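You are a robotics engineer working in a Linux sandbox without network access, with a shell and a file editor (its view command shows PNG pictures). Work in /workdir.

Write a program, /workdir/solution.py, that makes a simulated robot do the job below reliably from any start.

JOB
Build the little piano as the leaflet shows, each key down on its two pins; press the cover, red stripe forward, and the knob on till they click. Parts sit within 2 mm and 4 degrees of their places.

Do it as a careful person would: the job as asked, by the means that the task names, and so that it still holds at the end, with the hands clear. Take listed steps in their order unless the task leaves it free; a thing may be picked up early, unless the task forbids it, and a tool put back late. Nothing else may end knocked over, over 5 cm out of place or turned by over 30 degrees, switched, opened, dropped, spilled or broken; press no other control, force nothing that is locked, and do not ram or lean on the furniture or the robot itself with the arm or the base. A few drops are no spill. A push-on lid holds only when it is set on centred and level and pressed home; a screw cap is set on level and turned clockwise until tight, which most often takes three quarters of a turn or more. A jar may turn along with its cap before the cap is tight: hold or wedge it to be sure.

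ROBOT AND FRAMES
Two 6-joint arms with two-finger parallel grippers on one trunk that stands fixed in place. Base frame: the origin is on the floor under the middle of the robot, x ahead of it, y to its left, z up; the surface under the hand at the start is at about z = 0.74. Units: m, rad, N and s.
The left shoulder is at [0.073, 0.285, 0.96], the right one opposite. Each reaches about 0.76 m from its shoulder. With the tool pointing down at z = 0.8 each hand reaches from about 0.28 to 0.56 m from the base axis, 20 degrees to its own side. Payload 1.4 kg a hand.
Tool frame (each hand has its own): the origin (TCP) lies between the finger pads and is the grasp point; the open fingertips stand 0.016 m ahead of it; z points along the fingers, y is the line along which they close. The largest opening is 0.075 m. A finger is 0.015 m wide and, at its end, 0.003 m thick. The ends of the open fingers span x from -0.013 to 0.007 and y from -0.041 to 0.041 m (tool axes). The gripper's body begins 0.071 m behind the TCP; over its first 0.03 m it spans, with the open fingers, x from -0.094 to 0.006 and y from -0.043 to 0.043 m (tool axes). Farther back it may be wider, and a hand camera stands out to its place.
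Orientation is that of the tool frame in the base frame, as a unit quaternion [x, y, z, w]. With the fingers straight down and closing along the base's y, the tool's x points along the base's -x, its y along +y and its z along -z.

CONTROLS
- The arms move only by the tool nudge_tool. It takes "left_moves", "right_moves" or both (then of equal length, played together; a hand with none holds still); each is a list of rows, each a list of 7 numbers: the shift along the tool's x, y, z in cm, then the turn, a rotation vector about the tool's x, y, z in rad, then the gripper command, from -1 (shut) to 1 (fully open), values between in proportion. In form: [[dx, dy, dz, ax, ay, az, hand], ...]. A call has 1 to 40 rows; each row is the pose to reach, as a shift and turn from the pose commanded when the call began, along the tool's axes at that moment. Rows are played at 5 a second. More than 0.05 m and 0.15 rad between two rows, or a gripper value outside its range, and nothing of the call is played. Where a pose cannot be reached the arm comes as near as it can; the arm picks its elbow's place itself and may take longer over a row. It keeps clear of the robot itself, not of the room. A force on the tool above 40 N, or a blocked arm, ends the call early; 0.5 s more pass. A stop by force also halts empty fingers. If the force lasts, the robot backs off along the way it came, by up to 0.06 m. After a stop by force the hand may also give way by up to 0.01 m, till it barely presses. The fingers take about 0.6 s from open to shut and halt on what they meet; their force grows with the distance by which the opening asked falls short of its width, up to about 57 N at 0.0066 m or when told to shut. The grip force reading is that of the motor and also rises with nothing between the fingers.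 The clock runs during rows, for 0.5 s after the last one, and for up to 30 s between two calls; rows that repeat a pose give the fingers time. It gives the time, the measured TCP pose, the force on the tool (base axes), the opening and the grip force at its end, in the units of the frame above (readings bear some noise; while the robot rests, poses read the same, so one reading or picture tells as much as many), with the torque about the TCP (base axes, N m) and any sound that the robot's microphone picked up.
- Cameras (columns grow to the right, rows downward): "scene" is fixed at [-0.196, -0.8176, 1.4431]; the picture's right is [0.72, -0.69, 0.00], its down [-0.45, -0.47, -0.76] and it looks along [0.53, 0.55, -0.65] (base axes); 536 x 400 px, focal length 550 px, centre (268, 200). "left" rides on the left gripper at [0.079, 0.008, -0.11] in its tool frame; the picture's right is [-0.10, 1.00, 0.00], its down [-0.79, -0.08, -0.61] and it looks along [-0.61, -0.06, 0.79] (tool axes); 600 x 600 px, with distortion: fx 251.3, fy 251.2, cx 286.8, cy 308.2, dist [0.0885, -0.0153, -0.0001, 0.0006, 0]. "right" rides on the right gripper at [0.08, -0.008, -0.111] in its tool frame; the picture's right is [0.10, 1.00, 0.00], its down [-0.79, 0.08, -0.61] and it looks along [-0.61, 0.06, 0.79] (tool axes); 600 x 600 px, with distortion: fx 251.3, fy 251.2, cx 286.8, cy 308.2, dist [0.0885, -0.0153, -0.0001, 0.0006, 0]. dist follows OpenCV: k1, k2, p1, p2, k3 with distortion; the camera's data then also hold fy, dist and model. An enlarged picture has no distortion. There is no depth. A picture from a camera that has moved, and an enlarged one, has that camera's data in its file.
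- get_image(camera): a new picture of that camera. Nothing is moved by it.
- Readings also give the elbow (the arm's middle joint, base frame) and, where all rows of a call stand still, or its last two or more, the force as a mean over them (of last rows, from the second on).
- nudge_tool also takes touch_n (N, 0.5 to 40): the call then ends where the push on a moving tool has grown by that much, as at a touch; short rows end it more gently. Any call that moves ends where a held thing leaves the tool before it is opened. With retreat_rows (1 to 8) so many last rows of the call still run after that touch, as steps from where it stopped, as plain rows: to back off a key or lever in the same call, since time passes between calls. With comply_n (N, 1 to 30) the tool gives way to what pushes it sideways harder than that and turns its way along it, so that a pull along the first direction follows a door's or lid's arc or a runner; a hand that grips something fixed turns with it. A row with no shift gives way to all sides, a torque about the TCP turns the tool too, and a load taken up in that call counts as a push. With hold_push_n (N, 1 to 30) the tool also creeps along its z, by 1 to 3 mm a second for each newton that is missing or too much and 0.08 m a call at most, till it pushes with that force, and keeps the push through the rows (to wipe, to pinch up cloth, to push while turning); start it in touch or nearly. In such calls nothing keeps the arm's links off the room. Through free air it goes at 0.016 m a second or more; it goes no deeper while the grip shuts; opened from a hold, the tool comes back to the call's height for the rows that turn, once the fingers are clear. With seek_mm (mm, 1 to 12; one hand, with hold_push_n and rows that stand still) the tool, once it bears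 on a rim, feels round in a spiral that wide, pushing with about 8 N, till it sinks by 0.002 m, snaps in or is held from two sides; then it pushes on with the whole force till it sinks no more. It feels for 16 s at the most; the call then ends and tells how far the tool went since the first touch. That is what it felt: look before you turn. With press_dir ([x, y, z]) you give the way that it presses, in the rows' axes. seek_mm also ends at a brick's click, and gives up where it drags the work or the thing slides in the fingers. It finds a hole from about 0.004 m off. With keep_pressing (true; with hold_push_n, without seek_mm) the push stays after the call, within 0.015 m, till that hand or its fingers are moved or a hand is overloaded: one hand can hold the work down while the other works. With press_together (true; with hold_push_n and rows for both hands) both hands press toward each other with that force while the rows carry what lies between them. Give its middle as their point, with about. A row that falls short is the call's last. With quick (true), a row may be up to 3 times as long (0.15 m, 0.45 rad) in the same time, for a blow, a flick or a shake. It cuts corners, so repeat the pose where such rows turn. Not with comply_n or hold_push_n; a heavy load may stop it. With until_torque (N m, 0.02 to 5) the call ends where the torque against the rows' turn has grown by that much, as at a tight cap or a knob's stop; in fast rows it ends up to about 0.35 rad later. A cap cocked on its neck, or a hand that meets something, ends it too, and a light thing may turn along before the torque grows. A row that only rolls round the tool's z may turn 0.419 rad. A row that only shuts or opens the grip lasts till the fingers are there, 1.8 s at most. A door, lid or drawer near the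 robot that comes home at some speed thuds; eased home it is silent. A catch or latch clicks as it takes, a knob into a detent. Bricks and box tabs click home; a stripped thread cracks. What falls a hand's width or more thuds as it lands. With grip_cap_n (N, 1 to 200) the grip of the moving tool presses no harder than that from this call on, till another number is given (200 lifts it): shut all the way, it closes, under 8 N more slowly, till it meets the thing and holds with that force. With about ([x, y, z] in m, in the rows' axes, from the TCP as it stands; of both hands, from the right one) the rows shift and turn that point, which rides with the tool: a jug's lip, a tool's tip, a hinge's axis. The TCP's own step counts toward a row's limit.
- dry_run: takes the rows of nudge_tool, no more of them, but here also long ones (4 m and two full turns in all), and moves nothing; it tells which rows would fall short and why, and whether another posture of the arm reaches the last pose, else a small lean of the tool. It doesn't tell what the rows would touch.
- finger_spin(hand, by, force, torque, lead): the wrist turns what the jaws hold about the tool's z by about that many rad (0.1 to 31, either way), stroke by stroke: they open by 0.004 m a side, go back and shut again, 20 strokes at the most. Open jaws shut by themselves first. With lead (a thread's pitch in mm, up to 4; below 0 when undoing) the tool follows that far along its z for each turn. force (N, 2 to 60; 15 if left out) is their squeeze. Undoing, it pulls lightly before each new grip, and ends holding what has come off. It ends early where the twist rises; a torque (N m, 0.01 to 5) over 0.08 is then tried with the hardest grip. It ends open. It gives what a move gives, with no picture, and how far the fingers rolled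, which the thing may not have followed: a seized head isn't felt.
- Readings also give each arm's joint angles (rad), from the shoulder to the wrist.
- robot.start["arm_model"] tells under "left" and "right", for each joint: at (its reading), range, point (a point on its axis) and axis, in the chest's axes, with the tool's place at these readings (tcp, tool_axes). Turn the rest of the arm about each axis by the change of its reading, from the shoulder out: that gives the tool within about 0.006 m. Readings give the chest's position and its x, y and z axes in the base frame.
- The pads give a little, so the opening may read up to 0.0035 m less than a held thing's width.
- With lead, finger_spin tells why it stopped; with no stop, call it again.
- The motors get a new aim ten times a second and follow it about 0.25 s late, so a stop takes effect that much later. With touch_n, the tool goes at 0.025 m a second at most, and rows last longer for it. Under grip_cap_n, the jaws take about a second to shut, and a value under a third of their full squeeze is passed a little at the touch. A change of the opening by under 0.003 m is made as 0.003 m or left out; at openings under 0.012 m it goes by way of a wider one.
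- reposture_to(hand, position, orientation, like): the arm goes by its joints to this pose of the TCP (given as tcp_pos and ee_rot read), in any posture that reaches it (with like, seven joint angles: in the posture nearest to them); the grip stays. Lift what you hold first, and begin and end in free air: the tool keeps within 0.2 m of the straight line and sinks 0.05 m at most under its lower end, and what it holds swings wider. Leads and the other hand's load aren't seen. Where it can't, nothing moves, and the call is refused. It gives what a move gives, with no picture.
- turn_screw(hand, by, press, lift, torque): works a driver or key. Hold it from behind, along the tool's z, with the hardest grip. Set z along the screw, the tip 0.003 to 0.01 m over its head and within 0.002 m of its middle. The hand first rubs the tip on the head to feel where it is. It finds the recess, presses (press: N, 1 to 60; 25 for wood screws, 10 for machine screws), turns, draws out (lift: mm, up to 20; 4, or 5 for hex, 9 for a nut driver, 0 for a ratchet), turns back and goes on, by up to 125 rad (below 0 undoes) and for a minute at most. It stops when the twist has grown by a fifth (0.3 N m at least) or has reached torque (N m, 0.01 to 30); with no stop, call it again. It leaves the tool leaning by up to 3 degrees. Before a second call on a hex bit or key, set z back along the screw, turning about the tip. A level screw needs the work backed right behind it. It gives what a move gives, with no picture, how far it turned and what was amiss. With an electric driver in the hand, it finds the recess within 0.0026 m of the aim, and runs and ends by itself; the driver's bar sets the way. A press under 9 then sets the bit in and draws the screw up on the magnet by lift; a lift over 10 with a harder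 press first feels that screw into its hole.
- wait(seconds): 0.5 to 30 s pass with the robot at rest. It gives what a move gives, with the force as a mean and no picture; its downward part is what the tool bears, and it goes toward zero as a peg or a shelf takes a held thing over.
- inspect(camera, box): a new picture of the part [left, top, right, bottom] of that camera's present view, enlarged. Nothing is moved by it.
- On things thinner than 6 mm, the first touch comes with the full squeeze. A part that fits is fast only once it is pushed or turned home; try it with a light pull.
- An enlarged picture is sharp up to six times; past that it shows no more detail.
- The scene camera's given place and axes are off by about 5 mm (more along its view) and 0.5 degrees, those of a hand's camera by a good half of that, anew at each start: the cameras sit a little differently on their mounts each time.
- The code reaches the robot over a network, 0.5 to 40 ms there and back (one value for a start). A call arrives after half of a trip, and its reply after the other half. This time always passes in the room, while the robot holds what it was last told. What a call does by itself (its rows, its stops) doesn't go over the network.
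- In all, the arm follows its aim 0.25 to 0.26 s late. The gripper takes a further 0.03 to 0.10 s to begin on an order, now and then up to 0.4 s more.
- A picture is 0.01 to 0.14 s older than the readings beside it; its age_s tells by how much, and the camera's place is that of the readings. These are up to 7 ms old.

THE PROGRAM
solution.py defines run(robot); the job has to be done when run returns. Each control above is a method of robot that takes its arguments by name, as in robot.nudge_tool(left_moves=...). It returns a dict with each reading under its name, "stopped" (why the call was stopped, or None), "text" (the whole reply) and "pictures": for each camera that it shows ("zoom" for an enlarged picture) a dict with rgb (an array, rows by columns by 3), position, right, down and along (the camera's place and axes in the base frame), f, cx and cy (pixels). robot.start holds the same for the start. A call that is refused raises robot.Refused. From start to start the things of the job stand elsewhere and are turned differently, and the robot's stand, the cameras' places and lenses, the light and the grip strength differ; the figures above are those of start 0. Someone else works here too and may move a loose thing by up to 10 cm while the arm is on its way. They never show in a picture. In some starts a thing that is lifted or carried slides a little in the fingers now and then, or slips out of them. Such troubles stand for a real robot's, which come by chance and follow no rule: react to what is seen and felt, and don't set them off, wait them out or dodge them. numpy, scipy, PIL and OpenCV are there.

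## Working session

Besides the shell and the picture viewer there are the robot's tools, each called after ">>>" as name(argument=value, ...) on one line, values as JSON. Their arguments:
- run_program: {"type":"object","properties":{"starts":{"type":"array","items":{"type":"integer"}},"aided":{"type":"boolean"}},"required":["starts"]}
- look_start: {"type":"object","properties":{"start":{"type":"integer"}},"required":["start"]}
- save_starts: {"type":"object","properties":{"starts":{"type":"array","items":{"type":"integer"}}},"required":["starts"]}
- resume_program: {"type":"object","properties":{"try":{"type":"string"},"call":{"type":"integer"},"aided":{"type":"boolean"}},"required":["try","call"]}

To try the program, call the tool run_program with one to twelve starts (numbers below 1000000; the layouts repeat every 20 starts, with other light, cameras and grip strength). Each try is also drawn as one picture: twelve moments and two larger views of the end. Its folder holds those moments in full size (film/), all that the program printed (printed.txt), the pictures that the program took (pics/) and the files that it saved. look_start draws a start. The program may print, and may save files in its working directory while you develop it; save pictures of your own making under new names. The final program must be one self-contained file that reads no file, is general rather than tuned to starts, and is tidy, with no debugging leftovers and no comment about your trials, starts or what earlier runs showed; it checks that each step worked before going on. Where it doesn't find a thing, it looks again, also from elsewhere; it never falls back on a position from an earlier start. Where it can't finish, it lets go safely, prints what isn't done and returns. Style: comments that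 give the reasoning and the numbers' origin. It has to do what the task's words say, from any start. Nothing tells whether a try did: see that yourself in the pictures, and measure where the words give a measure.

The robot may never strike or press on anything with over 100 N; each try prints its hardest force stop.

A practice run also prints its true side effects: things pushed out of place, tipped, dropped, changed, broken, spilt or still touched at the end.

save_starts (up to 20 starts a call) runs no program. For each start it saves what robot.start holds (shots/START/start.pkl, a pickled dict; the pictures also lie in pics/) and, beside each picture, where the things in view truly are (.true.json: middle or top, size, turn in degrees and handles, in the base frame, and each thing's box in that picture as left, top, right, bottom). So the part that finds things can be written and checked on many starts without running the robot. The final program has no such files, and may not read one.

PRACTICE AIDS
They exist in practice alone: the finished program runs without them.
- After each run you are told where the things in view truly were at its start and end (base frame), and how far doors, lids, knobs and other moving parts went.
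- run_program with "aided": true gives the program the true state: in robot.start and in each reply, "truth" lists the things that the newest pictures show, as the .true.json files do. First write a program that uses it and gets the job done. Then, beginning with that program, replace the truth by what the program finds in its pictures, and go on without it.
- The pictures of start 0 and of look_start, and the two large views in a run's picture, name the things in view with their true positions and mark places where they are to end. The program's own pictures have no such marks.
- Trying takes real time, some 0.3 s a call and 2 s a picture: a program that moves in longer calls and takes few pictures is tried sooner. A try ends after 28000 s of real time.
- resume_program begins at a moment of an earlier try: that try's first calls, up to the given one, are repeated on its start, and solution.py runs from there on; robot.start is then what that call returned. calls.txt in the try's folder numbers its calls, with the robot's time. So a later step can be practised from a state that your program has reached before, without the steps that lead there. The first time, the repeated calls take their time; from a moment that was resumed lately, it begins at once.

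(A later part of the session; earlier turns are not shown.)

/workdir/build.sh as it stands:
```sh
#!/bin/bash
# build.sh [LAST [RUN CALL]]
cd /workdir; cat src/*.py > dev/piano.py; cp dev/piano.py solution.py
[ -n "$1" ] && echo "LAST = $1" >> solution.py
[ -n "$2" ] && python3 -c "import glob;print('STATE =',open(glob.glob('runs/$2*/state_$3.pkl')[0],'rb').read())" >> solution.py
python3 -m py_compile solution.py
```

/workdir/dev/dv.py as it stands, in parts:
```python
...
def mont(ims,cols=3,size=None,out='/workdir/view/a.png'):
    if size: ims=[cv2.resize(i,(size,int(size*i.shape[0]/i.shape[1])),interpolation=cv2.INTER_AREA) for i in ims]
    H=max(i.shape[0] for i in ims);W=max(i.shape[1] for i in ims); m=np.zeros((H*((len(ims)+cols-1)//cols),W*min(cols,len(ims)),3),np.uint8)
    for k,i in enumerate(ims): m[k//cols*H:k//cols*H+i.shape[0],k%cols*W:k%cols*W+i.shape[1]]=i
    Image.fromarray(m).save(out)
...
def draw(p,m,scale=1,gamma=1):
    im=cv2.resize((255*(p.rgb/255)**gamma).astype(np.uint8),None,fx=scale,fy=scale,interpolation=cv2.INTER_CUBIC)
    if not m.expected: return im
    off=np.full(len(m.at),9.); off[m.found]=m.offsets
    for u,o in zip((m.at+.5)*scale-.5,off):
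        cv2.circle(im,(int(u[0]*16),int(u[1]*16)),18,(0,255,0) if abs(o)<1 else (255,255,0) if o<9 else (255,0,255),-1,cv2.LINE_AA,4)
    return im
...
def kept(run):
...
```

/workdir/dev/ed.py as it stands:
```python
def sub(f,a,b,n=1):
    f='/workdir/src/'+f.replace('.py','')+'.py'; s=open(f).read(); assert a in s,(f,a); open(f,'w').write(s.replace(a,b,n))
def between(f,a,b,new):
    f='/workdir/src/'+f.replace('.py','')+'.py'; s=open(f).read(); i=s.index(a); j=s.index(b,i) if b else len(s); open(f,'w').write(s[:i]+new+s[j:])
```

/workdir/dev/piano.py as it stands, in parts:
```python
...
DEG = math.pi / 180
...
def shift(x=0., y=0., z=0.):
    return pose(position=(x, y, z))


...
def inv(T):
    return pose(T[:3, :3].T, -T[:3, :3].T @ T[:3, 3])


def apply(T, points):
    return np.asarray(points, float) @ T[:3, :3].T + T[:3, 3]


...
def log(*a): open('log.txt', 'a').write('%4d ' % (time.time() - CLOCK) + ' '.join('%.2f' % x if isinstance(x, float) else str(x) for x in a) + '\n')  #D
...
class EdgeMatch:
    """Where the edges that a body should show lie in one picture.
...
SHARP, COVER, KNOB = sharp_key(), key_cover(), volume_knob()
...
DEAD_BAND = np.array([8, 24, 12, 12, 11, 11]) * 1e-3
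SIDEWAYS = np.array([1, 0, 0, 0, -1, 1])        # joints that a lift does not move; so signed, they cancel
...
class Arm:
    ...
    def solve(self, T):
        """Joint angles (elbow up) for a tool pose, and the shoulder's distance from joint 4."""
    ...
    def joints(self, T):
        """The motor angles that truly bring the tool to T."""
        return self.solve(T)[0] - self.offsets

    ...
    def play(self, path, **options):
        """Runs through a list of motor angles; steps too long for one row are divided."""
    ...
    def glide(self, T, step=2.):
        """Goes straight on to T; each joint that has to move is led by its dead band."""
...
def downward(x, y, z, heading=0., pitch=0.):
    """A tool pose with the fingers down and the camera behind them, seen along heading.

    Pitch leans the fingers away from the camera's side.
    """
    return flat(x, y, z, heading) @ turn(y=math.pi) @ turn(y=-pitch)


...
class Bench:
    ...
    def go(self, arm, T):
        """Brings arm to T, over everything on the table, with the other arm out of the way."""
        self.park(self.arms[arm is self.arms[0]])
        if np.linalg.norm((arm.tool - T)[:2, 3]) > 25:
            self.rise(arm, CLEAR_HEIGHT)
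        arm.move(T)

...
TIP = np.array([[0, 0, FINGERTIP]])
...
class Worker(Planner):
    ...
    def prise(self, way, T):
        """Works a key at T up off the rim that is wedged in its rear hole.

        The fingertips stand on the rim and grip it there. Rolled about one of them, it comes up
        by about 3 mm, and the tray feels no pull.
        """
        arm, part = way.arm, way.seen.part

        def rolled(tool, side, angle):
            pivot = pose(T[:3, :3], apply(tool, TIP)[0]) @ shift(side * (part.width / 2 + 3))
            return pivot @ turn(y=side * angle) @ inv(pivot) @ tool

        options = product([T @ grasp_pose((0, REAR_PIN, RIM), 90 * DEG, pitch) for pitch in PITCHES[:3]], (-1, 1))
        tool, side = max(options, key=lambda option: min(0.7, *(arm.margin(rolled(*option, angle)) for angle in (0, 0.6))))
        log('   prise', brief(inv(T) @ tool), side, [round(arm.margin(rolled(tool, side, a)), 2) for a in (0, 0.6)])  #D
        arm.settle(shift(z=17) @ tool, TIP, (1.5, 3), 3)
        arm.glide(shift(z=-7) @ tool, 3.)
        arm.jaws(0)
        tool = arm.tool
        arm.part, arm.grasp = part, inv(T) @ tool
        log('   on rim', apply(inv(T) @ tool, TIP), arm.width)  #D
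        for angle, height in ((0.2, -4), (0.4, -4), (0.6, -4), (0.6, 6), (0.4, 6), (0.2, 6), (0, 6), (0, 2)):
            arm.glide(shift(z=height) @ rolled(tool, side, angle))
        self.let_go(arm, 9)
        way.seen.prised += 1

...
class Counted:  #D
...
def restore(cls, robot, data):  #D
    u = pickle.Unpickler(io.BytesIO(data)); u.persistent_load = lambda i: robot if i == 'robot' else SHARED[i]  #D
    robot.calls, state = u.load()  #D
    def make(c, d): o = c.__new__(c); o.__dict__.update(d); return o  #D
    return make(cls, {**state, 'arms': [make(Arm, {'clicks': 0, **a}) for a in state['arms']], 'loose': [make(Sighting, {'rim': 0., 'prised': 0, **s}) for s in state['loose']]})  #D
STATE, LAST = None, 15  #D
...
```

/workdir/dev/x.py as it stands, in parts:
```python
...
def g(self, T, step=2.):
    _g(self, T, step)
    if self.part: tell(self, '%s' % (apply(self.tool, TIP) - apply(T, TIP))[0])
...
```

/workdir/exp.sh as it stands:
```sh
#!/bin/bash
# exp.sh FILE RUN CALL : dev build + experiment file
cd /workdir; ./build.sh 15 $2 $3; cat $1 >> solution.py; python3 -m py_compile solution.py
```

```bash
cd /workdir/dev; python3 - <<'E'
from ed import *
sub('i_work','''        for angle, height in ((0.2, -4), (0.4, -4), (0.6, -4), (0.6, 6), (0.4, 6), (0.2, 6), (0, 6), (0, 2)):
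            arm.glide(shift(z=height) @ rolled(tool, side, angle))
''','''        lead = np.zeros(2)          # against the soft arm's drift, which would drag the tray
        for angle, height in ((0.2, -4), (0.4, -4), (0.6, -4), (0.6, 6), (0.4, 6), (0.2, 6), (0, 6), (0, 4)):
            goal = rolled(tool, side, angle)
            arm.glide(shift(*lead, height) @ goal)
            lead += 0.5 * (apply(goal, TIP) - apply(arm.tool, TIP))[0, :2]
''')
E
cd ..; grep -n "CHECKPOINT" runs/031_start27/log.txt | tail -2; awk '/CHECKPOINT.*knob/{f=1} f' runs/031_start27/log.txt | cut -c1-220 | head -50; cat dev/t31.py; ./build.sh 4 031_start26 204
```

```text
414: 706 CHECKPOINT 552 cover
442: 744 CHECKPOINT 580 knob
 744 CHECKPOINT 580 knob
 744 pick knob left back0 pitch0 slant0 cost0.0 room 20.00
 749    again 0.72 1.00 [-2.8 -1.4 -0.7 -0.2  0.1  0. ] 742.13
 750    land [-1.3  0.4 -0.6] [ 1.  -2.7  0.5 -4.1  1.9  0.6]
 752    closer 0.72 [-0.5  0.1  0.9 -0.1 -0.1  0. ]
 753    at pick [ 1.4 -0.6  0. ]
 754    width 21.50 [   0.     1.1   22.   127.2 -127.2    0.1]
 760    bed [92.5 94.3] [-1.8 -1.8  1.3  0.  -0.1  0.1]
 760    held [53.1 89. ] [39.8 84.6] [ 0.2  0.3  0.5  0.  -0.   0. ]
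 761    hold [61.3 64.2] [58.6 77.9] [-0.2  2.2 -0.5 30.  -0.4 -0. ]
 761   holes [-1.4  3.1 34.9]
 767 PLAY left stopped in row 12 (left hand): the arm was blocked; the commanded pose is now the measured one None 21.50 ['t: 905.6', "left joints allow a turn about the tool's z of: [0.698, -1.745]", 'stops so far: 1', 
 768    land [137.8 -62.8  23.4] [-11.4  30.  -30.   30.   28.6   8.2]
 772 PLAY left stopped in row 13 (left hand): the arm was blocked; the commanded pose is now the measured one None 21.50 ['t: 909.3', "left joints allow a turn about the tool's z of: [2.269, -1.745]", 'stops so far: 2', 
 772    land [114.6 -53.3  -1.3] [-17.9  30.  -30.   30.   30.   11.1]
 774 PLAY left stopped in row 7 (left hand): the arm was blocked; the commanded pose is now the measured one None 21.50 ['t: 911.9', "left joints allow a turn about the tool's z of: [2.269, -1.745]", 'stops so far: 3', '
 775    land [108.9 -50.6  -9.6] [-25.1  30.  -30.   30.   30.    4. ]
 777 PLAY left stopped in row 9 (left hand): the arm was blocked; the commanded pose is now the measured one None 21.50 ['t: 914.9', "left joints allow a turn about the tool's z of: [2.269, -1.745]", 'stops so far: 4', '
 778    land [112.8 -52.8  -7.7] [-28.9  30.  -30.   30.   30.    1.7]
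 780    bed [61.8 60.6] [ 1.1 -0.7 -5.6  0.1  0.  -0.9]
 781    held [30.5 49.6] [12.9 32.6] [-0.  -0.3 -0.1 -0.   0.   0. ]
 782    hold [51.1 61. ] [34.1 32.5] [ 0.2  7.1 -0.2 22.1  0.1  0. ]
 782   holes [ 29.2 126.   17.6]
 784 PLAY left stopped in row 5 (left hand): the arm was blocked; the commanded pose is now the measured one None 21.50 ['t: 918.5', "left joints allow a turn about the tool's z of: [2.269, -1.92]", 'stops so far: 5', 's
 785    land [118.2 -53.1   1.9] [-30.   30.  -30.   30.   30.   16.3]
 786 PLAY left stopped in row 6 (left hand): the arm was blocked; the commanded pose is now the measured one None 21.50 ['t: 920.8', "left joints allow a turn about the tool's z of: [2.269, -1.92]", 'stops so far: 6', 's
 787    land [133.2 -60.1  22.6] [-30.   30.  -30.   30.   30.   14.8]
 789 PLAY left stopped in row 5 (left hand): the arm was blocked; the commanded pose is now the measured one None 21.50 ['t: 923.1', "left joints allow a turn about the tool's z of: [2.269, -1.92]", 'stops so far: 7', 's
 789    land [126.3 -57.6  14.8] [-30.   30.  -30.   30.   30.   10.9]
 791 PLAY left stopped in row 5 (left hand): the arm was blocked; the commanded pose is now the measured one None 21.50 ['t: 925.2', "left joints allow a turn about the tool's z of: [2.269, -1.92]", 'stops so far: 8', 's
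 792    land [126.2 -57.5  16. ] [-30.   30.  -30.   30.   30.    8.1]
 794    bed [38.2 10. ] [ 3.2  1.3 -0.3  0.2 -0.7 -0.1]
 794    bed [33.9  6.9] [ 0.3  4.3  0.5  0.1 -1.1 -4.2]
 806 set down [318.  369.2 744.    0.    0.    0. ]
 814    land [-2.6 -6.   5.6] [-13.6  19.1  -7.  -12.7  15.1   1.9]
 816    land [-0.1 -0.4  2.2] [ -8.9  16.5   3.9 -28.5   8.4   0.3]
 820 set down [343.  319.2 744.    0.    0.    0. ]
 823    land [-2.9 -1.8  6.8] [ -8.7  24.    1.3 -30.    7.8  -1.1]
 825    land [-2.1 -1.5  7.7] [ -9.4  27.    4.6 -30.   10.4  -4.2]
 830 set down [343.  269.2 744.    0.    0.    0. ]
 833    land [-4.9 -1.   7. ] [-10.7  30.    6.1 -30.    6.2  -3.2]
 836    land [-4.9 -1.1  7.2] [-12.9  30.    7.1 -30.    4.7  -5.1]
 841 set down [443.  319.2 744.    0.    0.    0. ]
 845    land [-2.7 -5.5  6.8] [ -9.4  30.   -0.6 -30.   13.9  -1.8]
 848    land [-3.1 -5.   7.4] [ -6.3  30.    0.5 -30.   21.9  -4.3]
 851 STUCK there is no room to lay the knob down
 851 set down [443.  319.2 744.    0.    0.    0. ]
 854    land [-1.1 -1.8  5.1] [ -5.1  30.    0.2 -30.   24.1  -2.7]
 856    land [-1.2 -1.6  5.4] [ -3.6  29.7   8.7 -30.   23.9  -3.3]
 860 set down [418.  269.2 744.    0.    0.    0. ]
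from dv import *
ims=[];n=0
for k in kept(sys.argv[1]):
    if k[0] in sys.argv[2].split(',') and k[3]==sys.argv[3]:
        tag,v,P,name,guess,T,sc=k; p=P[-1]; print(n,tag,np.round(sc,2),end=' | '); n+=1
        ims.append(draw(p,EdgeMatch(p,PARTS[name].body,inv(v.camera)@T,v.hand,5),gamma=.7))
mont([ims[int(i)] for i in sys.argv[4:]],3,520)
```

>>> resume_program(try="031_start26", call=204)

```text
start 26: the program ran to its end; ended at 429 s after 92 calls; force stops 0; side effects: none; picture: runs/040_start26/film.png
truly, at the start (base frame, m): key bed middle [0.335, 0.064, 0.765], turned -84.0 degrees; c note key middle [0.274, 0.35, 0.752], turned -4.0 degrees; sharp key middle [0.385, -0.138, 0.758], turned 73.0 degrees; d note key middle [0.482, 0.34, 0.752], turned -2.0 degrees; sharp key middle [0.362, -0.194, 0.758], turned -91.0 degrees; e note key middle [0.222, 0.352, 0.752], turned -2.0 degrees; f note key middle [0.394, 0.427, 0.753], turned -3.0 degrees; sharp key middle [0.381, -0.245, 0.758], turned -92.0 degrees; g note key middle [0.326, 0.347, 0.752], turned -3.0 degrees; sharp key middle [0.362, -0.286, 0.758], turned -92.0 degrees; a note key middle [0.43, 0.342, 0.752], turned -4.0 degrees; sharp key middle [0.362, -0.332, 0.758], turned -89.0 degrees; b note key middle [0.215, -0.22, 0.752], turned 179.0 degrees; top c note key middle [0.271, -0.272, 0.752], turned 180.0 degrees; key cover middle [0.475, -0.24, 0.754], turned -90.0 degrees; volume knob middle [0.474, 0.45, 0.753], turned 73.0 degrees
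truly, at the end (base frame, m): key bed middle [0.335, 0.064, 0.765], turned -84.0 degrees; c note key middle [0.321, 0.129, 0.767], turned -83.0 degrees; sharp key middle [0.385, -0.138, 0.758], turned 73.0 degrees; d note key middle [0.324, 0.105, 0.767], turned -84.0 degrees; sharp key middle [0.362, -0.194, 0.758], turned -91.0 degrees; e note key middle [0.326, 0.082, 0.767], turned -84.0 degrees; f note key middle [0.329, 0.059, 0.767], turned -84.0 degrees; sharp key middle [0.381, -0.245, 0.758], turned -92.0 degrees; g note key middle [0.33, 0.356, 0.752], turned -6.0 degrees; sharp key middle [0.362, -0.286, 0.758], turned -92.0 degrees; a note key middle [0.433, 0.347, 0.752], turned -7.0 degrees; sharp key middle [0.362, -0.332, 0.758], turned -89.0 degrees; b note key middle [0.215, -0.22, 0.752], turned 179.0 degrees; top c note key middle [0.271, -0.272, 0.752], turned 180.0 degrees; key cover middle [0.475, -0.24, 0.754], turned -90.0 degrees; volume knob middle [0.483, 0.452, 0.753], turned 70.0 degrees
built
```

```bash
cd /workdir/dev; cat > t42.py <<'E'
from dv import *
ims=[]
for run in ('031_start27','031_start21','031_start24','031_start29','031_start30','031_start31'):
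  n=0
  for k in kept(run):
    if k[0]=='held' and k[3]=='knob' and n<1:
        tag,v,P,name,guess,T,sc=k; p=P[-1]; n+=1
        ims.append(draw(p,EdgeMatch(p,KNOB.body,inv(v.camera)@guess,v.hand,5),gamma=.7))
        if run.endswith('27'): ims.append(draw(p,EdgeMatch(p,KNOB.body,inv(v.camera)@T,v.hand,5),gamma=.7))
mont(ims,4,390)
E
python3 t42.py; cd ..; grep -h -A12 "pick knob" runs/031*/log.txt runs/028*/log.txt | grep "held\|hold" | cut -c1-120
```

```text
 776    held [62.2 94. ] [ 56.2 104. ] [ 0.5 -0.   0.6 -0.1  0.  -0. ]
 778    hold [62.2 94. ] [ 56.2 104. ] [ 0.5 -0.   0.6 -0.1  0.  -0. ]
 783    held [64.9 93.9] [ 60.7 105.5] [-0.  -0.2  0.4 -0.  -0.   0. ]
 928    held [56.  92.4] [48.3 93.1] [ 0.2 -0.3 -0.6 -0.2  0.1  0. ]
 929    hold [56.  92.4] [48.3 93.1] [ 0.2 -0.3 -0.6 -0.2  0.1  0. ]
 934    held [58.  93.9] [52.2 97.6] [-0.   0.   0.  -0.1  0.1  0. ]
 760    held [53.1 89. ] [39.8 84.6] [ 0.2  0.3  0.5  0.  -0.   0. ]
 761    hold [61.3 64.2] [58.6 77.9] [-0.2  2.2 -0.5 30.  -0.4 -0. ]
 808    held [51.4 90.7] [43.  98.3] [ 0.2 -0.2  0.5  0.   0.2 -0. ]
 809    hold [51.4 90.7] [43.  98.3] [ 0.2 -0.2  0.5  0.   0.2 -0. ]
 946    held [56.1 90.4] [44.2 95. ] [0.5 0.1 0.9 0.1 0.1 0. ]
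 947    hold [56.1 90.4] [44.2 95. ] [0.5 0.1 0.9 0.1 0.1 0. ]
 953    held [55.8 92.7] [ 45. 107.] [-0.  -0.1  0.1 -0.4 -0.   0. ]
1234    held [57.  82.8] [51.2 72.2] [ 0.4 -2.   0.6  0.7  0.   0. ]
 713    held [62.9 93.3] [68.8 99.6] [ 0.2  0.6  0.2  0.   0.5 -0. ]
 714    hold [62.9 93.3] [68.8 99.6] [ 0.2  0.6  0.2  0.   0.5 -0. ]
 719    held [64.2 94.8] [ 71.2 108.2] [-0.1 -0.   0.1 -0.1  0.3 -0. ]
 659    held [58.6 89.4] [59.2 87.6] [0.1 0.7 1.4 0.2 0.  0. ]
 659    hold [58.6 89.4] [59.2 87.6] [0.1 0.7 1.4 0.2 0.  0. ]
 664    held [56.7 93.2] [ 54.9 101.7] [-0.1 -0.3  0.5  0.2  0.2 -0. ]
 624    held [63.  94.4] [65.1 98.8] [ 0.2  0.3 -0.   0.1  0.5 -0. ]
 625    hold [63.  94.4] [65.1 98.8] [ 0.2  0.3 -0.   0.1  0.5 -0. ]
 835    held [71.8 91.5] [81.6 91.8] [0.4 1.2 1.6 1.  0.2 0. ]
 835    hold [71.8 91.5] [81.6 91.8] [0.4 1.2 1.6 1.  0.2 0. ]
```

View /workdir/view/a.png

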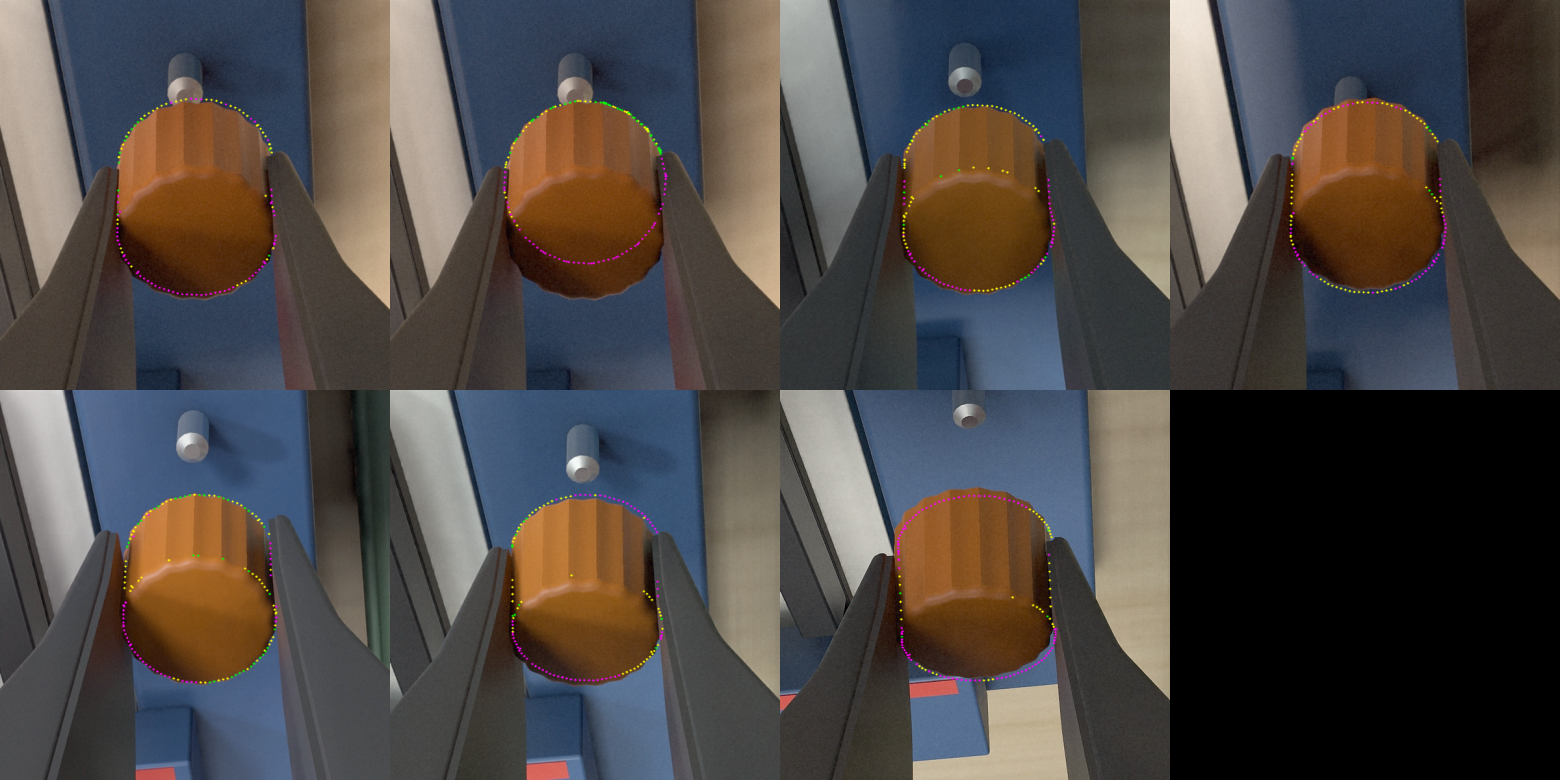

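```bash
cd /workdir; python3 - <<'E'
import glob,re
for f in sorted(glob.glob('runs/0[23]*/log.txt')):
    if f<'runs/024': continue
    L=open(f).read().split('\n'); part=''
    for i,l in enumerate(L):
        if ' pick ' in l and 'at pick' not in l: part=l.split()[2]
        if '   held' in l and '   hold' in L[i+1] and l.split('held')[1]!=L[i+1].split('hold')[1]:
            nxt=[x for x in L[i+2:i+14] if '   hold' in x][:1]
            print(f[5:16],part,l.split('held')[1],'\n      ->',L[i+1].split('hold')[1],'\n      next',nxt and nxt[0].split('hold')[1])
E
grep -h "PLAY" runs/028*/log.txt runs/031*/log.txt | grep -v "None snap\|None click" | cut -c6-110 | sed 's/row [0-9]*/row N/' | sort | uniq -c | sort -rn | head -20
```

```text
027_start28 cover  [ 0.  81.7] [  0.  309.6] [ 0.   0.2  1.2 -0.2 -0.1 -0.2] 
      ->  [89.5 82.5] [ 30.4 311. ] [-2.2  0.2  1.4 -0.2 -0.1 -0.2] 
      next  [89.5 83.5] [ 30.4 317.4] [ 0.2 -0.2 -0.8 -0.2 -0.6  0.1]
028_start43 top  [66.8 46.1] [103.8  14.1] [ 0.4 -0.2  0.7 -0.6 -0.  -0.4] 
      ->  [68.5 61.5] [105.  25.] [ 0.7  0.6  5.   3.1  0.2 -0.7] 
      next  [83.3 56.1] [166.7  18. ] [ 0.   0.  -0.1  0.5  0.1 -0. ]
028_start43 top  [85.1 51.6] [174.5  14.9] [-0.1 -0.1 -0.8 -0.  -0.   0.1] 
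      ->  [75.5 69.3] [83.1 20.7] [-0.4 -0.9 -4.1 -3.3 -0.   0.5] 
      next  [76.4 51.3] [78.8 17.3] [-0.1  0.  -0.1  0.1  0.   0.1]
031_start27 knob  [53.1 89. ] [39.8 84.6] [ 0.2  0.3  0.5  0.  -0.   0. ] 
      ->  [61.3 64.2] [58.6 77.9] [-0.2  2.2 -0.5 30.  -0.4 -0. ] 
      next  [51.1 61. ] [34.1 32.5] [ 0.2  7.1 -0.2 22.1  0.1  0. ]
031_start27 knob  [30.5 49.6] [12.9 32.6] [-0.  -0.3 -0.1 -0.   0.   0. ] 
      ->  [51.1 61. ] [34.1 32.5] [ 0.2  7.1 -0.2 22.1  0.1  0. ] 
      next []
031_start29 E  [76.3 56.5] [108.3  17.6] [ 0.1  1.6  0.4  2.8 -0.8 -0.3] 
      ->  [86.3 92.8] [136.5  48.2] [ 0.2  1.2 -1.7  6.1 -0.3  0.1] 
      next  [91.2 92.8] [160.7  48.1] [ 0.   0.  -0.   0.  -0.2 -0.1]
031_start30 C  [84.6 57.2] [196.6  18. ] [ 0.4  1.2 -1.1  4.1 -0.3 -0.3] 
      ->  [90.  91.9] [226.   43.1] [ 0.3  1.2 -2.2  5.6  0.5 -0.1] 
      next  [95.4 92.7] [179.7  47. ] [ 0.3  0.1 -0.3  0.2 -1.   0.1]
031_start32 D  [19.4 16.6] [11.8  2. ] [-1.3 -1.2 -0.6 -0.2 -0.1  0.7] 
      ->  [22.9 38.5] [13.8  9.8] [ -1.2   4.    1.5 -10.2  -0.1   0.8] 
      next []
      6 PLAY left stopped in row N (left hand): the arm was blocked; the commanded pose is now the measured one N
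      3 PLAY left stopped in row N (left hand): the held thing left the tool; the commanded pose is now the meas
      2 PLAY left stopped in row N (left hand): the arm was blocked; the commanded pose is now the measured one 
      1 PLAY left stopped in row N (left hand): the force on the tool passed its limit at 40 N (the readings are 
      1 PLAY left None None 44.80 ['t: 162.7']
      1 PLAY left None None 44.80 ['t: 161.9']
      1 PLAY left None None 44.80 ['t: 161.2']
      1 PLAY left None None 44.80 ['t: 159.8']
```

```bash
cd /workdir; python3 - <<'E'
import glob,re,numpy as np
first=[];seqs=[]
for f in sorted(glob.glob('runs/0[23]*/log.txt')):
    if f<'runs/028' or f>'runs/032': continue
    cur=[]
    for l in open(f):
        if ' pick ' in l and 'at pick' not in l: part=l[10:].strip(); cur=[]
        if 'at pick' in l: cur.append(np.array(l.split('[')[1].strip(']\n').split(),float))
        if '   width' in l:
            first.append(cur[0]); g=np.array(l.split('[')[1].strip(']\n').split(),float)
            if len(cur)>1: seqs.append((f[9:16],part[:40],cur,g[:3]))
first=np.array(first); print(len(first),first.mean(0),first.std(0),np.percentile(abs(first),[50,90,99],axis=0))
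for s in seqs: print(*s)
E
grep -B8 -A6 "force on the tool passed" runs/031_start24/log.txt | cut -c1-200
```

```text
161 [-0.5552795   0.06273292 -0.22546584] [1.07483355 0.68159658 0.93935881] [[0.7  0.5  0.5 ]
 [1.9  1.2  1.4 ]
 [3.2  1.74 3.34]]
start22 C left back0 pitch0 slant0 cost0.0 room  [array([-0.9,  0.6, -1.3]), array([ 0.9, -0.2,  0.5])] [ 0.   4.8 26. ]
start43 D left back0 pitch0 slant-6 cost0.3 room [array([-2.8,  0.5, -2.4]), array([0.8, 0.9, 3. ]), array([0.6, 0.6, 0.1])] [ 0.   5.6 21. ]
start43 A left back0 pitch10 slant0 cost0.3 room [array([-1. , -0.5, -1.4]), array([1.6, 0.3, 1.2])] [ 0.   1.7 21.9]
start43 knob left back0 pitch20 slant0 cost1.4 r [array([0.7, 0.2, 1.5]), array([2.8, 0.6, 2.1]), array([ 4.1, -0.7,  1.3])] [ 0.  -2.6 23.1]
start24 G left back0 pitch10 slant0 cost0.3 room [array([-0.2, -0.4, -1.6]), array([-2.3, -0.3, -1.1])] [ 0.   1.8 19.6]
start24 sharp right back0 pitch0 slant0 cost0.0  [array([-6.3,  0.6, -4.8]), array([-0.1, -0.3,  3.3])] [ 0.  13.2 24.9]
start24 cover right back1 pitch10 slant-16 cost2 [array([ 0.5, -0. ,  2.8]), array([ 5. , -0.3,  4.3])] [20.9  0.  29.9]
start27 D left back0 pitch0 slant0 cost0.0 room  [array([-0.7, -0.4, -4. ]), array([4.1, 1.8, 2.6])] [ 0.   3.5 17.1]
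start29 knob left back0 pitch0 slant0 cost0.0 ro [array([-2.4, -0.2, -2.9]), array([-3.8, -0.6, -0.6])] [ 0.  -3.7 21.4]
start31 D left back0 pitch0 slant-11 cost0.9 roo [array([0.9, 0.8, 2. ]), array([-0.6,  0.2, -0.8])] [ 0.   5.2 19.9]
start32 D left back0 pitch0 slant0 cost0.0 room  [array([0.1, 1. , 2.1]), array([1.1, 1.7, 1.3])] [ 0.   6.7 22.3]
 320   holes [ 0.4  0.4 13.  -0.1  0.4 12.4]
 323   felt 0.44 0 [1.3, -0.5, 6.3]
 324 CHECKPOINT 241 D
 324 pick D left back0 pitch0 slant-11 cost0.9 room 20.00
 328    again 0.91 1.00 [ 0.1  0.3 -1.7 -0.1  1.4 -0.2] 740.56
 330    land [-0.8  0.1 -0. ] [  1.7   3.4 -10.4   7.6  -0.1   4.7]
 332    closer 0.93 [-0.5 -2.5 -0.1  0.2  0.1 -0.2]
 332    at pick [ 0.6 -0.1  1.2]
 333 PLAY left stopped in row 1 (left hand): the force on the tool passed its limit at 40 N (the readings are from after the stop); the commanded pose is now the measured one None 12.10 ['t: 389.9', "
 334    width 12.10 [   0.     4.9   22.   127.2 -127.2    0.1]
 340    bed [87.5 89.7] [-0.4 -0.2  2.4  0.1 -0.1 -0.2]
 340    held [72.6 67.6] [136.5  33.8] [ 0.1 -0.4 -1.  -0.5 -0.1 -0.4]
 340    hold [72.6 67.6] [136.5  33.8] [ 0.1 -0.4 -1.  -0.5 -0.1 -0.4]
 340   holes [-0.2 -2.2 26.5  1.2 -2.2 30.3]
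 342    land [ 0.7 -0.7  0.2  0.7 -0.4 -0.1] [ 2.3  2.7 -8.5  8.  -0.8  3.8]
```

```bash
cd /workdir; for s in 24 31; do grep "bed at\|stroke\|lag" runs/031_start$s/log.txt | cut -c1-170 | head -22; grep " pick " runs/031_start$s/log.txt | grep -v "at pick" | cut -c1-60; done
```

```text
 176 bed at [454.8 -51.4 743.8   0.    0.   -2.4] 38.22 goal [412.1 -26.7 743.8   0.    0.  -90. ] 8.19
 176 stroke right 44.80 [-117.4    8.5   35.  -116.4  116.4   20.5] 25 31
 187    lag [-17.6  23.3 -37.9 -16.3 -56.8  89.5] [-3.1, -4.0, 2.0]
 188    lag [-10.7   5.6  -3.9 -27.4 -32.2  36.9] [-4.6, -2.8, 0.3]
 189    lag [ -6.3  -1.9   9.1 -26.2 -17.5  11.2] [-5.3, -3.4, -0.1]
 196 bed at [443.3 -26.8 743.8  -0.    0.3 -80.3] 13.00 goal [412.1 -27.1 743.8   0.    0.  -90. ] 8.13
 196 stroke left 44.80 [-117.4   14.    36.  -127.3  127.3    0. ] 3 3
 206    lag [-21.6 -13.8  26.1   1.7 -10.  107.9] [5.4, -2.6, 1.9]
 207    lag [-13.7  -4.2   9.7  19.7 -13.7  73.8] [6.4, -0.4, 2.1]
 208    lag [ -6.2   1.9   0.5  32.4 -15.8  33.3] [6.2, -1.0, 0.7]
 217 bed at [425.8 -28.7 743.5  -0.    0.3 -88.7] 10.13 goal [412.1 -28.7 743.5   0.    0.  -90. ] 8.08
 217 stroke left 44.80 [-117.4   14.    36.  -127.3  127.3    0. ] 2 2
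 225    lag [ -6.6 -12.6  27.3   7.9 -23.7   9.6] [6.5, -3.6, 3.1]
 226    lag [ -4.   -5.9  15.7  15.4 -27.5  12.1] [7.0, -2.9, 2.6]
 227    lag [ -3.6  -0.1   4.8  25.1 -27.6  12.6] [7.2, -3.3, 2.3]
 236 bed at [426.  -28.5 743.7  -0.1   0.2 -88.5] 10.18 goal [412.1 -28.5 743.7   0.    0.  -90. ] 8.09
 236 stroke left 44.80 [-117.4   14.    36.  -127.3  127.3    0. ] 2 2
 244    lag [ -8.  -16.5  32.    2.9 -18.6  10. ] [6.8, -2.8, 2.2]
 245    lag [ -5.9  -9.1  18.8  12.2 -20.5  10. ] [6.7, -1.3, 1.3]
 246    lag [ -4.4   0.8   1.5  26.6 -24.4  11.5] [8.1, -2.9, 2.2]
 255 bed at [425.7 -28.1 743.6  -0.    0.4 -88.6] 10.16 goal [412.1 -28.1 743.6   0.    0.  -90. ] 8.08
 255 stroke left 44.80 [-117.4   14.    36.  -127.3  127.3    0. ] 2 2
 289 pick C left back0 pitch0 slant0 cost0.0 room 20.00
 324 pick D left back0 pitch0 slant-11 cost0.9 room 20.00
 366 pick E left back0 pitch10 slant0 cost0.3 room 20.00
 392 pick F left back0 pitch10 slant0 cost0.3 room 20.00
 425 pick G left back0 pitch10 slant0 cost0.3 room 20.00
 459 pick A left back0 pitch20 slant-6 cost1.6 room 20.00
 490 pick B right back0 pitch0 slant0 cost0.0 room 20.00
 523 pick top C right back0 pitch0 slant0 cost0.0 room 18.75
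 578 pick sharp right back0 pitch10 slant0 cost0.3 room 20.0
 658 pick sharp right back0 pitch10 slant0 cost0.3 room 20.0
 696 pick sharp right back0 pitch10 slant0 cost0.3 room 20.0
 736 pick sharp right back0 pitch0 slant0 cost0.0 room 20.00
 769 pick sharp right back0 pitch0 slant0 cost0.0 room 20.00
 812 pick cover right back1 pitch10 slant-16 cost2.3 room 20
 913 pick knob left back0 pitch0 slant0 cost0.0 room 20.00
 191 bed at [488.4 -10.2 743.8   0.    0.  164.8] 724.26 goal [417.  -30.4 743.8   0.    0.  -90. ] 10.43
 191 stroke right 12.80 [101.4  14.   36.  127.3 127.3  -0. ] 24 37
 200    lag [ -2.6  -1.8  12.8 -16.3 -48.3 -89.6] [0.3, 3.0, 2.6]
 201    lag [  0.8  -0.9   9.3 -13.7 -38.1 -56.5] [-0.2, 4.2, 3.8]
 202    lag [  0.3   0.6   2.7  -4.7 -23.4 -33.7] [1.0, 4.3, 3.1]
 209 bed at [ 441.   -33.7  743.7   -0.3    0.2 -124.9] 17.90 goal [417.  -36.6 743.7   0.    0.  -90. ] 10.28
 209 stroke right 12.80 [ 101.4   14.    36.  -127.3  127.3    0. ] 14 14
 217    lag [ 19.6  -8.3  30.3  65.9  19.1 -90.3] [9.4, 2.5, 2.0]
 218    lag [ 15.2   2.6  10.1  79.3  20.1 -72.6] [9.8, 1.5, -0.3]
 219    lag [  7.2   4.8   6.6  75.3  23.  -40.4] [10.1, 2.1, 2.0]
 226 bed at [444.9 -34.6 744.3  -0.2   0.2 -92.3] 15.58 goal [417.  -34.6 744.3   0.    0.  -90. ] 10.29
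 226 stroke left 44.80 [-117.4   14.    36.  -127.3  127.3    0. ] 3 3
 237    lag [-16.  -15.3  37.4  34.  -26.7 -20.8] [8.8, -2.1, 1.7]
 238    lag [-13.    2.9   1.8  51.5 -28.   -4. ] [9.9, 0.4, 1.2]
 239    lag [-10.6   4.7  -2.1  45.4 -22.7   8.8] [4.9, 1.9, 0.0]
 248 bed at [434.7 -35.5 743.4  -0.3   0.3 -86. ] 13.20 goal [417.  -35.5 743.4   0.    0.  -90. ] 10.22
 248 stroke left 44.80 [-117.4   14.    36.  -127.3  127.3    0. ] 2 2
 256    lag [-6.9 -3.6 10.2 10.   0.4 42.4] [6.3, -3.2, 3.1]
 257    lag [-6.4 -3.5 10.7  6.7 -0.5 42.9] [6.6, -2.7, 2.0]
 258    lag [-5.7 -1.8  7.4  8.2 -0.5 41.5] [5.9, -2.1, 2.5]
 267 bed at [436.2 -37.9 744.    0.1   0.5 -86.4] 13.58 goal [417.  -37.9 744.    0.    0.  -90. ] 10.24
 267 stroke left 44.80 [-117.4   14.    36.  -127.3  127.3    0. ] 2 2
 304 pick C left back0 pitch0 slant0 cost0.0 room 20.00
 349 pick D left back0 pitch0 slant-11 cost0.9 room 20.00
 398 pick E left back0 pitch10 slant0 cost0.3 room 20.00
 463 pick F left back0 pitch10 slant0 cost0.3 room 20.00
 497 pick G left back0 pitch10 slant0 cost0.3 room 20.00
 739 pick A left back0 pitch20 slant-6 cost1.6 room 20.00
 808 pick B right back0 pitch0 slant0 cost0.0 room 20.00
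 860 pick top C right back0 pitch0 slant0 cost0.0 room 20.00
 919 pick sharp right back0 pitch10 slant0 cost0.3 room 20.0
 957 pick sharp right back0 pitch10 slant0 cost0.3 room 20.0
1026 pick sharp right back0 pitch10 slant0 cost0.3 room 20.0
1061 pick sharp right back0 pitch0 slant0 cost0.0 room 20.00
1118 pick sharp right back0 pitch0 slant0 cost0.0 room 20.00
1157 pick cover right back0 pitch-10 slant16 cost2.3 room 20
1197 pick knob left back0 pitch20 slant0 cost1.4 room 20.00
```

```bash
cd /workdir; awk '/pick G/{f=1} /pick A/{f=0} f' runs/031_start31/log.txt | grep -v "held \[" | cut -c1-130 | head -90
```

```text
 497 pick G left back0 pitch10 slant0 cost0.3 room 20.00
 501    again 0.90 1.00 [-1.2  2.1  2.   0.1 -0.8  0. ] 743.26
 502    land [-1.3  0.8 -0.7] [ 1.5 -4.9  7.2 -6.5  2.9 -2.8]
 504    closer 0.89 [-1.1 -2.8 -1.7 -0.1  0.  -0.4]
 505    at pick [ 0.2 -0.7 -0.6]
 506    width 11.40 [   0.     1.5   20.2 -122.   122.    10.8]
 512    bed [90.8 86.1] [ 0.3  2.1  0.7 -0.1  0.2  0.1]
 512    hold [81. 78.] [148.1  41.4] [ 0.2  0.4  1.8  1.1 -0.1 -0. ]
 512   holes [ 1.1  1.9 55.4  2.9  2.  50.4]
 514    land [-0.2 -0.4 -1.6 -0.2 -0.1 -1.7] [ 1.8 -3.3  0.1  0.2  3.5 -4. ]
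 515    land [-0.9  0.6 -0.9 -0.9  0.1 -1.4] [ 4.6 -6.7  4.5 -4.6 -3.8  0.4]
 518    bed [91.5 90.8] [ 1.1  0.5  0.4 -0.  -0.1  0.1]
 518    hold [91.6 93. ] [150.3  61.3] [ 0.2 -0.5 -1.  -1.1  0.  -0.1]
 518   holes [-1.3 -1.9 21.3 -1.3 -1.9 23.1]
 520    land [-0.7  6.2 -4.  -0.7  5.6 -3.8] [  4.2 -13.5   8.7 -15.  -15.5   1.6]
 522    land [-0.8 -2.5 -3.2 -0.8 -2.4 -2.8] [  5.  -14.5   3.4  -6.3 -10.2   2.3]
 524    land [ 1.1 -2.1  2.8  1.1 -1.9  2.8] [ 3.1 -8.7 -1.7  0.5 -2.3  0.5]
 526    land [-0.4 -0.   0.5 -0.4 -0.2  0.6] [ 3.1 -7.1 -3.6  0.8 -1.3  1.3]
 528    bed [92.6 89.3] [-0.6 -0.4  0.2  0.1  0.2 -0.1]
 528    hold [90.6 91.5] [173.9  59.5] [ 0.   0.  -0.1  0.1  0.   0.1]
 528   holes [ 0.4  0.1 24.9  0.9  0.1 25.2]
 529    land [-1.8  0.5 -3.4 -1.8  1.4 -2.6] [ 3.4 -8.2 -8.7  3.   0.  -2.6]
 531    land [1.1 0.7 1.4 1.1 0.4 1.2] [  1.8  -5.9 -10.1   4.    0.7  -2.8]
 533    land [ 0.3 -1.7  4.4  0.3 -1.9  3.7] [ 3.2 -1.8 -8.5  2.5  0.1 -0.2]
 534    land [ 0.1  1.  -2.4  0.   1.2 -2.4] [  2.8  -2.6 -12.7   6.1  -1.1  -1.6]
 536    bed [90.8 90.7] [ 0.3  0.1 -0.5  0.  -0.2  0. ]
 537    hold [89.5 90. ] [129.8  48.5] [-0.  -0.   0.  -0.   0.1  0. ]
 537   holes [-1.2  0.  22.7 -1.4  0.  22.9]
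 538    land [-0.5  0.5 -7.9 -0.5  0.  -7.2] [  2.3  -9.2 -17.8  14.4   0.1   0.6]
 540    land [-0.9  0.7  5.1 -0.9  0.7  5.1] [  3.1  -4.8 -14.1   5.   -1.9   1.3]
 541    land [ 0.4 -0.4  0.3  0.4  0.1  0.2] [  2.7  -5.  -13.3   5.4  -0.8  -1.6]
 543    land [-0.5  0.8 -8.2 -0.5  0.5 -7. ] [  1.4 -14.4 -13.    9.7   2.3  -1.2]
 545    bed [91.6 91.5] [-0.4 -0.2  0.6 -0.1  0.2  0.1]
 545    hold [95.2 93.4] [151.4  66.3] [-0.   0.  -0.   0.   0.1  0. ]
 545   holes [-0.4 -0.3 16.  -0.3 -0.3 16.9]
 546    land [ 3.3 -2.1  9.8  3.3 -2.2  8.3] [  1.  -10.1   0.1   1.8   1.6  -1.4]
 548    land [-0.7  0.6 -2.8 -0.7  0.7 -2.7] [  1.9 -13.1  -0.4   2.2  -0.9  -1.1]
 549    land [ 0.  -0.9  5.6 -0.  -0.5  5.3] [ 2.3 -8.5  3.4 -3.7 -0.3 -2.4]
 550    land [-1.   0.9 -3.9 -1.   0.7 -3.5] [  2.7 -10.4  -1.7   0.1  -1.1  -1.3]
 552    bed [91.4 91. ] [ 0.3  0.  -0.2  0.1 -0.1 -0.1]
 552    hold [89.3 89.9] [126.9  56.6] [ 0. -0.  0.  0.  0.  0.]
 552   holes [-1.3 -0.9 20.9 -0.9 -0.9 21.5]
 553    land [ 1.1 -1.1  0.5  1.  -0.4  0.4] [  1.9 -12.4   3.3  -0.5   1.   -4.9]
 555    land [-1.2 -0.  -0.4 -1.2 -0.2 -0.1] [  3.1 -14.5   6.8  -4.9   0.3  -3.1]
 556    land [ 0.   1.7 -2.8  0.1  1.  -2.5] [  1.9 -16.8   4.9  -3.7  -0.2  -1.1]
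 560    land [ 0.3 -0.2  3.8  0.3 -0.3  3.2] [ 1.6 -7.4 -5.1  1.9  0.7 -1. ]
 562    bed [91.6 89.4] [-0.2 -0.4 -0.4  0.  -0.   0.1]
 562    hold [89.1 91.2] [160.5  56.5] [ 0.  -0.  -0.  -0.  -0.1 -0. ]
 562   holes [ 0.6  0.7 28.8  0.5  0.7 28.3]
 563    land [-1.4  0.3 -3.2 -1.4  0.4 -2.8] [  2.7 -10.7  -6.    2.   -0.6  -0.3]
 565    land [ 0.8 -0.6  0.2  0.8 -0.5 -0.1] [  2.6 -11.5  -4.5   3.3  -0.5  -1.1]
 566    land [ 1.3 -1.6  5.8  1.3 -2.   5.3] [  2.7 -10.2   6.2  -4.2   0.3   0.7]
 568    land [-1.3  1.9 -3.7 -1.3  2.1 -3.4] [  4.4 -19.   15.3 -13.2  -6.4   0.5]
 570    bed [91.6 91.3] [ 0.5  0.6  0.2 -0.1  0.  -0.1]
 570    hold [90.4 88. ] [127.5  38.7] [-0.   0.2 -0.2  0.4  0.2  0. ]
 570   holes [-2.6 -1.7 21.2 -2.7 -1.7 20.5]
 572    land [ 1.1 -0.8  3.1  1.1 -1.   2.8] [ 2.2 -7.  -1.5 -0.1 -0.4  0.1]
 573    land [-0.8  0.5  0.6 -0.8  0.6  0.8] [ 2.4 -5.7 -2.5 -2.  -0.5 -0.5]
 575    land [ 2.5 -1.5  3.2  2.5 -1.6  2.7] [  2.  -13.6  20.3 -14.1  -1.2  -0.6]
 576    land [-1.6  1.6 -2.4 -1.6  1.5 -1.9] [ 1.3 -7.   2.2 -4.2  0.5 -0.6]
 578    bed [91.6 89.8] [-0.4 -0.5 -0.4  0.1  0.1 -0. ]
 578    hold [85.5 90.6] [119.7  45.2] [-0. -0.  0.  0.  0. -0.]
 578   holes [-1.3 -0.9 22.7 -1.2 -0.9 23.4]
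 581    bed [92.2 87.6] [ 0.5  1.   0.5 -0.  -0.1 -0.2]
 581    hold [85.1 82.1] [150.4  45.4] [-0.  -0.   0.  -0.  -0.1  0. ]
 581   holes [ 5.2  6.2 54.   5.6  6.2 51.2]
 583    land [ 2.  -1.2  4.2  2.  -1.4  2.9] [ 1.4 -2.4  1.6 -1.4 -1.2  0.5]
 584    land [-2.6  1.8 -4.  -2.6  2.4 -3.1] [  1.6  -0.5 -10.5   2.9  -0.8  -2.2]
 586    land [-1.8  2.2 -4.3 -1.8  2.1 -3.3] [  1.3  -3.1 -14.6   2.6  -1.5  -1.9]
 587    land [-0.8 -0.5 -2.4 -0.8 -0.1 -2.2] [  2.7  -7.7 -11.    1.1  -2.8  -2.5]
 589    bed [92.5 91.1] [-0.6 -0.7 -0.1 -0.1  0.1  0.2]
 589    hold [90.  85.1] [161.9  34.1] [ 0. -0.  0.  0. -0. -0.]
 589   holes [ 1.3 -0.3 22.5  0.4 -0.3 22.6]
 591    land [ 0.9 -2.   1.5  1.  -2.4  1. ] [  4.1 -12.5   1.6  -4.4  -3.9   0.5]
 593    land [-0.1  0.  -4.2 -0.1  0.4 -3.9] [  3.7 -15.5  -2.2   1.5  -2.8  -1.5]
 594    land [ 0.3 -1.1  1.   0.2 -1.   1.1] [  3.4 -14.8  -1.2   2.1   0.1  -2.1]
 596    land [ 0.9 -0.8  4.6  0.9 -1.2  3.9] [  4.  -12.7   4.8  -2.8  -1.6   0. ]
 598    bed [91.2 89.9] [ 0.1 -0.  -0.3 -0.  -0.1  0.1]
 598    hold [89.4 90. ] [158.1  40.6] [ 0. -0.  0. -0. -0. -0.]
 598   holes [ 1.   0.8 29.6  1.1  0.9 28.9]
 600    land [-0.9  0.9 -3.9 -0.9  1.5 -3.4] [  3.5 -12.8  -3.8   3.5  -0.6  -3.3]
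 601    land [-1.5  1.4 -2.7 -1.4  0.8 -2.5] [  4.3 -11.2 -13.    7.6  -2.9   0.5]
 603    land [ 0.6  1.  -0.2  0.6  0.6 -0.2] [  2.7  -8.8 -18.2  11.2  -1.9   0.8]
 604    land [ 0.6 -0.1  5.1  0.6 -0.2  5.4] [  1.   -6.6 -10.3   2.8   1.8   0.1]
 607    bed [90.1 88. ] [ 0.2 -0.1 -0.2 -0.  -0.  -0.1]
 607    hold [88.8 90. ] [155.4  40.6] [-0.   0.   0.   0.1 -0.  -0. ]
 607   holes [-0.1  0.6 30.2  0.1  0.6 30.1]
 608    land [-0.7  0.5 -4.4 -0.7  0.6 -4.3] [  1.7  -8.4 -17.1   9.1   0.2  -0.1]
 610    land [ 2.  -2.   8.8  2.1 -2.   7.6] [  1.6   0.5 -15.1   7.8   1.2  -0.1]
 611    land [ 0.6 -1.7  1.2  0.6 -1.5  0.8] [ 2.8 -2.6 -6.5  4.4  0.6  0.1]
```

```bash
cd /workdir; grep CHECKPOINT runs/031_start31/log.txt | head -8; cat > dev/x.py <<'E'

def land2(self, T, rows, rise, least=0.014, hold=3):
    q = self.joints(T)
    up = self.joints(shift(z=rise) @ T) - q
    side = np.where(SIDEWAYS, SIDEWAYS, np.sign(up))
    way = side * np.maximum(np.abs(up), least)
    end = q + self.sag - side * DEAD_BAND
    path = [end + way + 2 * side * DEAD_BAND] * hold
    path += [end + way * np.where(SIDEWAYS, max(0, 1.5 * t - 0.5), t) for t in np.linspace(1, 0, rows)]
    self.play(path + [end])
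    return np.r_[(self.q - q) * 1e3, (apply(self.tool, TIP) - apply(T, TIP))[0]], up
def run(robot):
    robot = Counted(robot)
    w = restore(Worker, robot, STATE)
    arm = w.arms[0]
    rng = np.random.default_rng(0)
    for x, y, pitch in ((436, -50, 10), (436, -50, 20), (400, 0, 0), (340, 60, 0)):
        T0 = downward(x, y, 830, 4 * DEG, pitch * DEG)
        w.go(arm, T0)
        print('pose', x, y, pitch, 'span %.0f' % arm.solve(T0)[1], arm.solve(T0)[0] * 10)
        for rows, rise in ((9, 14), (4, 14), (2, 14), (6, 28), (18, 14)):
            E = []
            for n in range(10):
                e, up = land2(arm, shift(*rng.normal(0, 1.5, 3)) @ T0, rows, rise)
                E.append(e)
            E = np.array(E[1:])
            print(rows, rise, 'up', up[1:4] * 1e3, 'mean', E.mean(0)[:6], 'sd', E.std(0))
E
./exp.sh dev/x.py 031_start31 $(grep "CHECKPOINT.* C$" runs/031_start31/log.txt | head -1 | awk '{print $3}')
```

```text
 190 CHECKPOINT 105 stock
 304 CHECKPOINT 215 C
 349 CHECKPOINT 252 D
 398 CHECKPOINT 293 E
 463 CHECKPOINT 348 F
 497 CHECKPOINT 378 G
 739 CHECKPOINT 559 A
 808 CHECKPOINT 611 B
```

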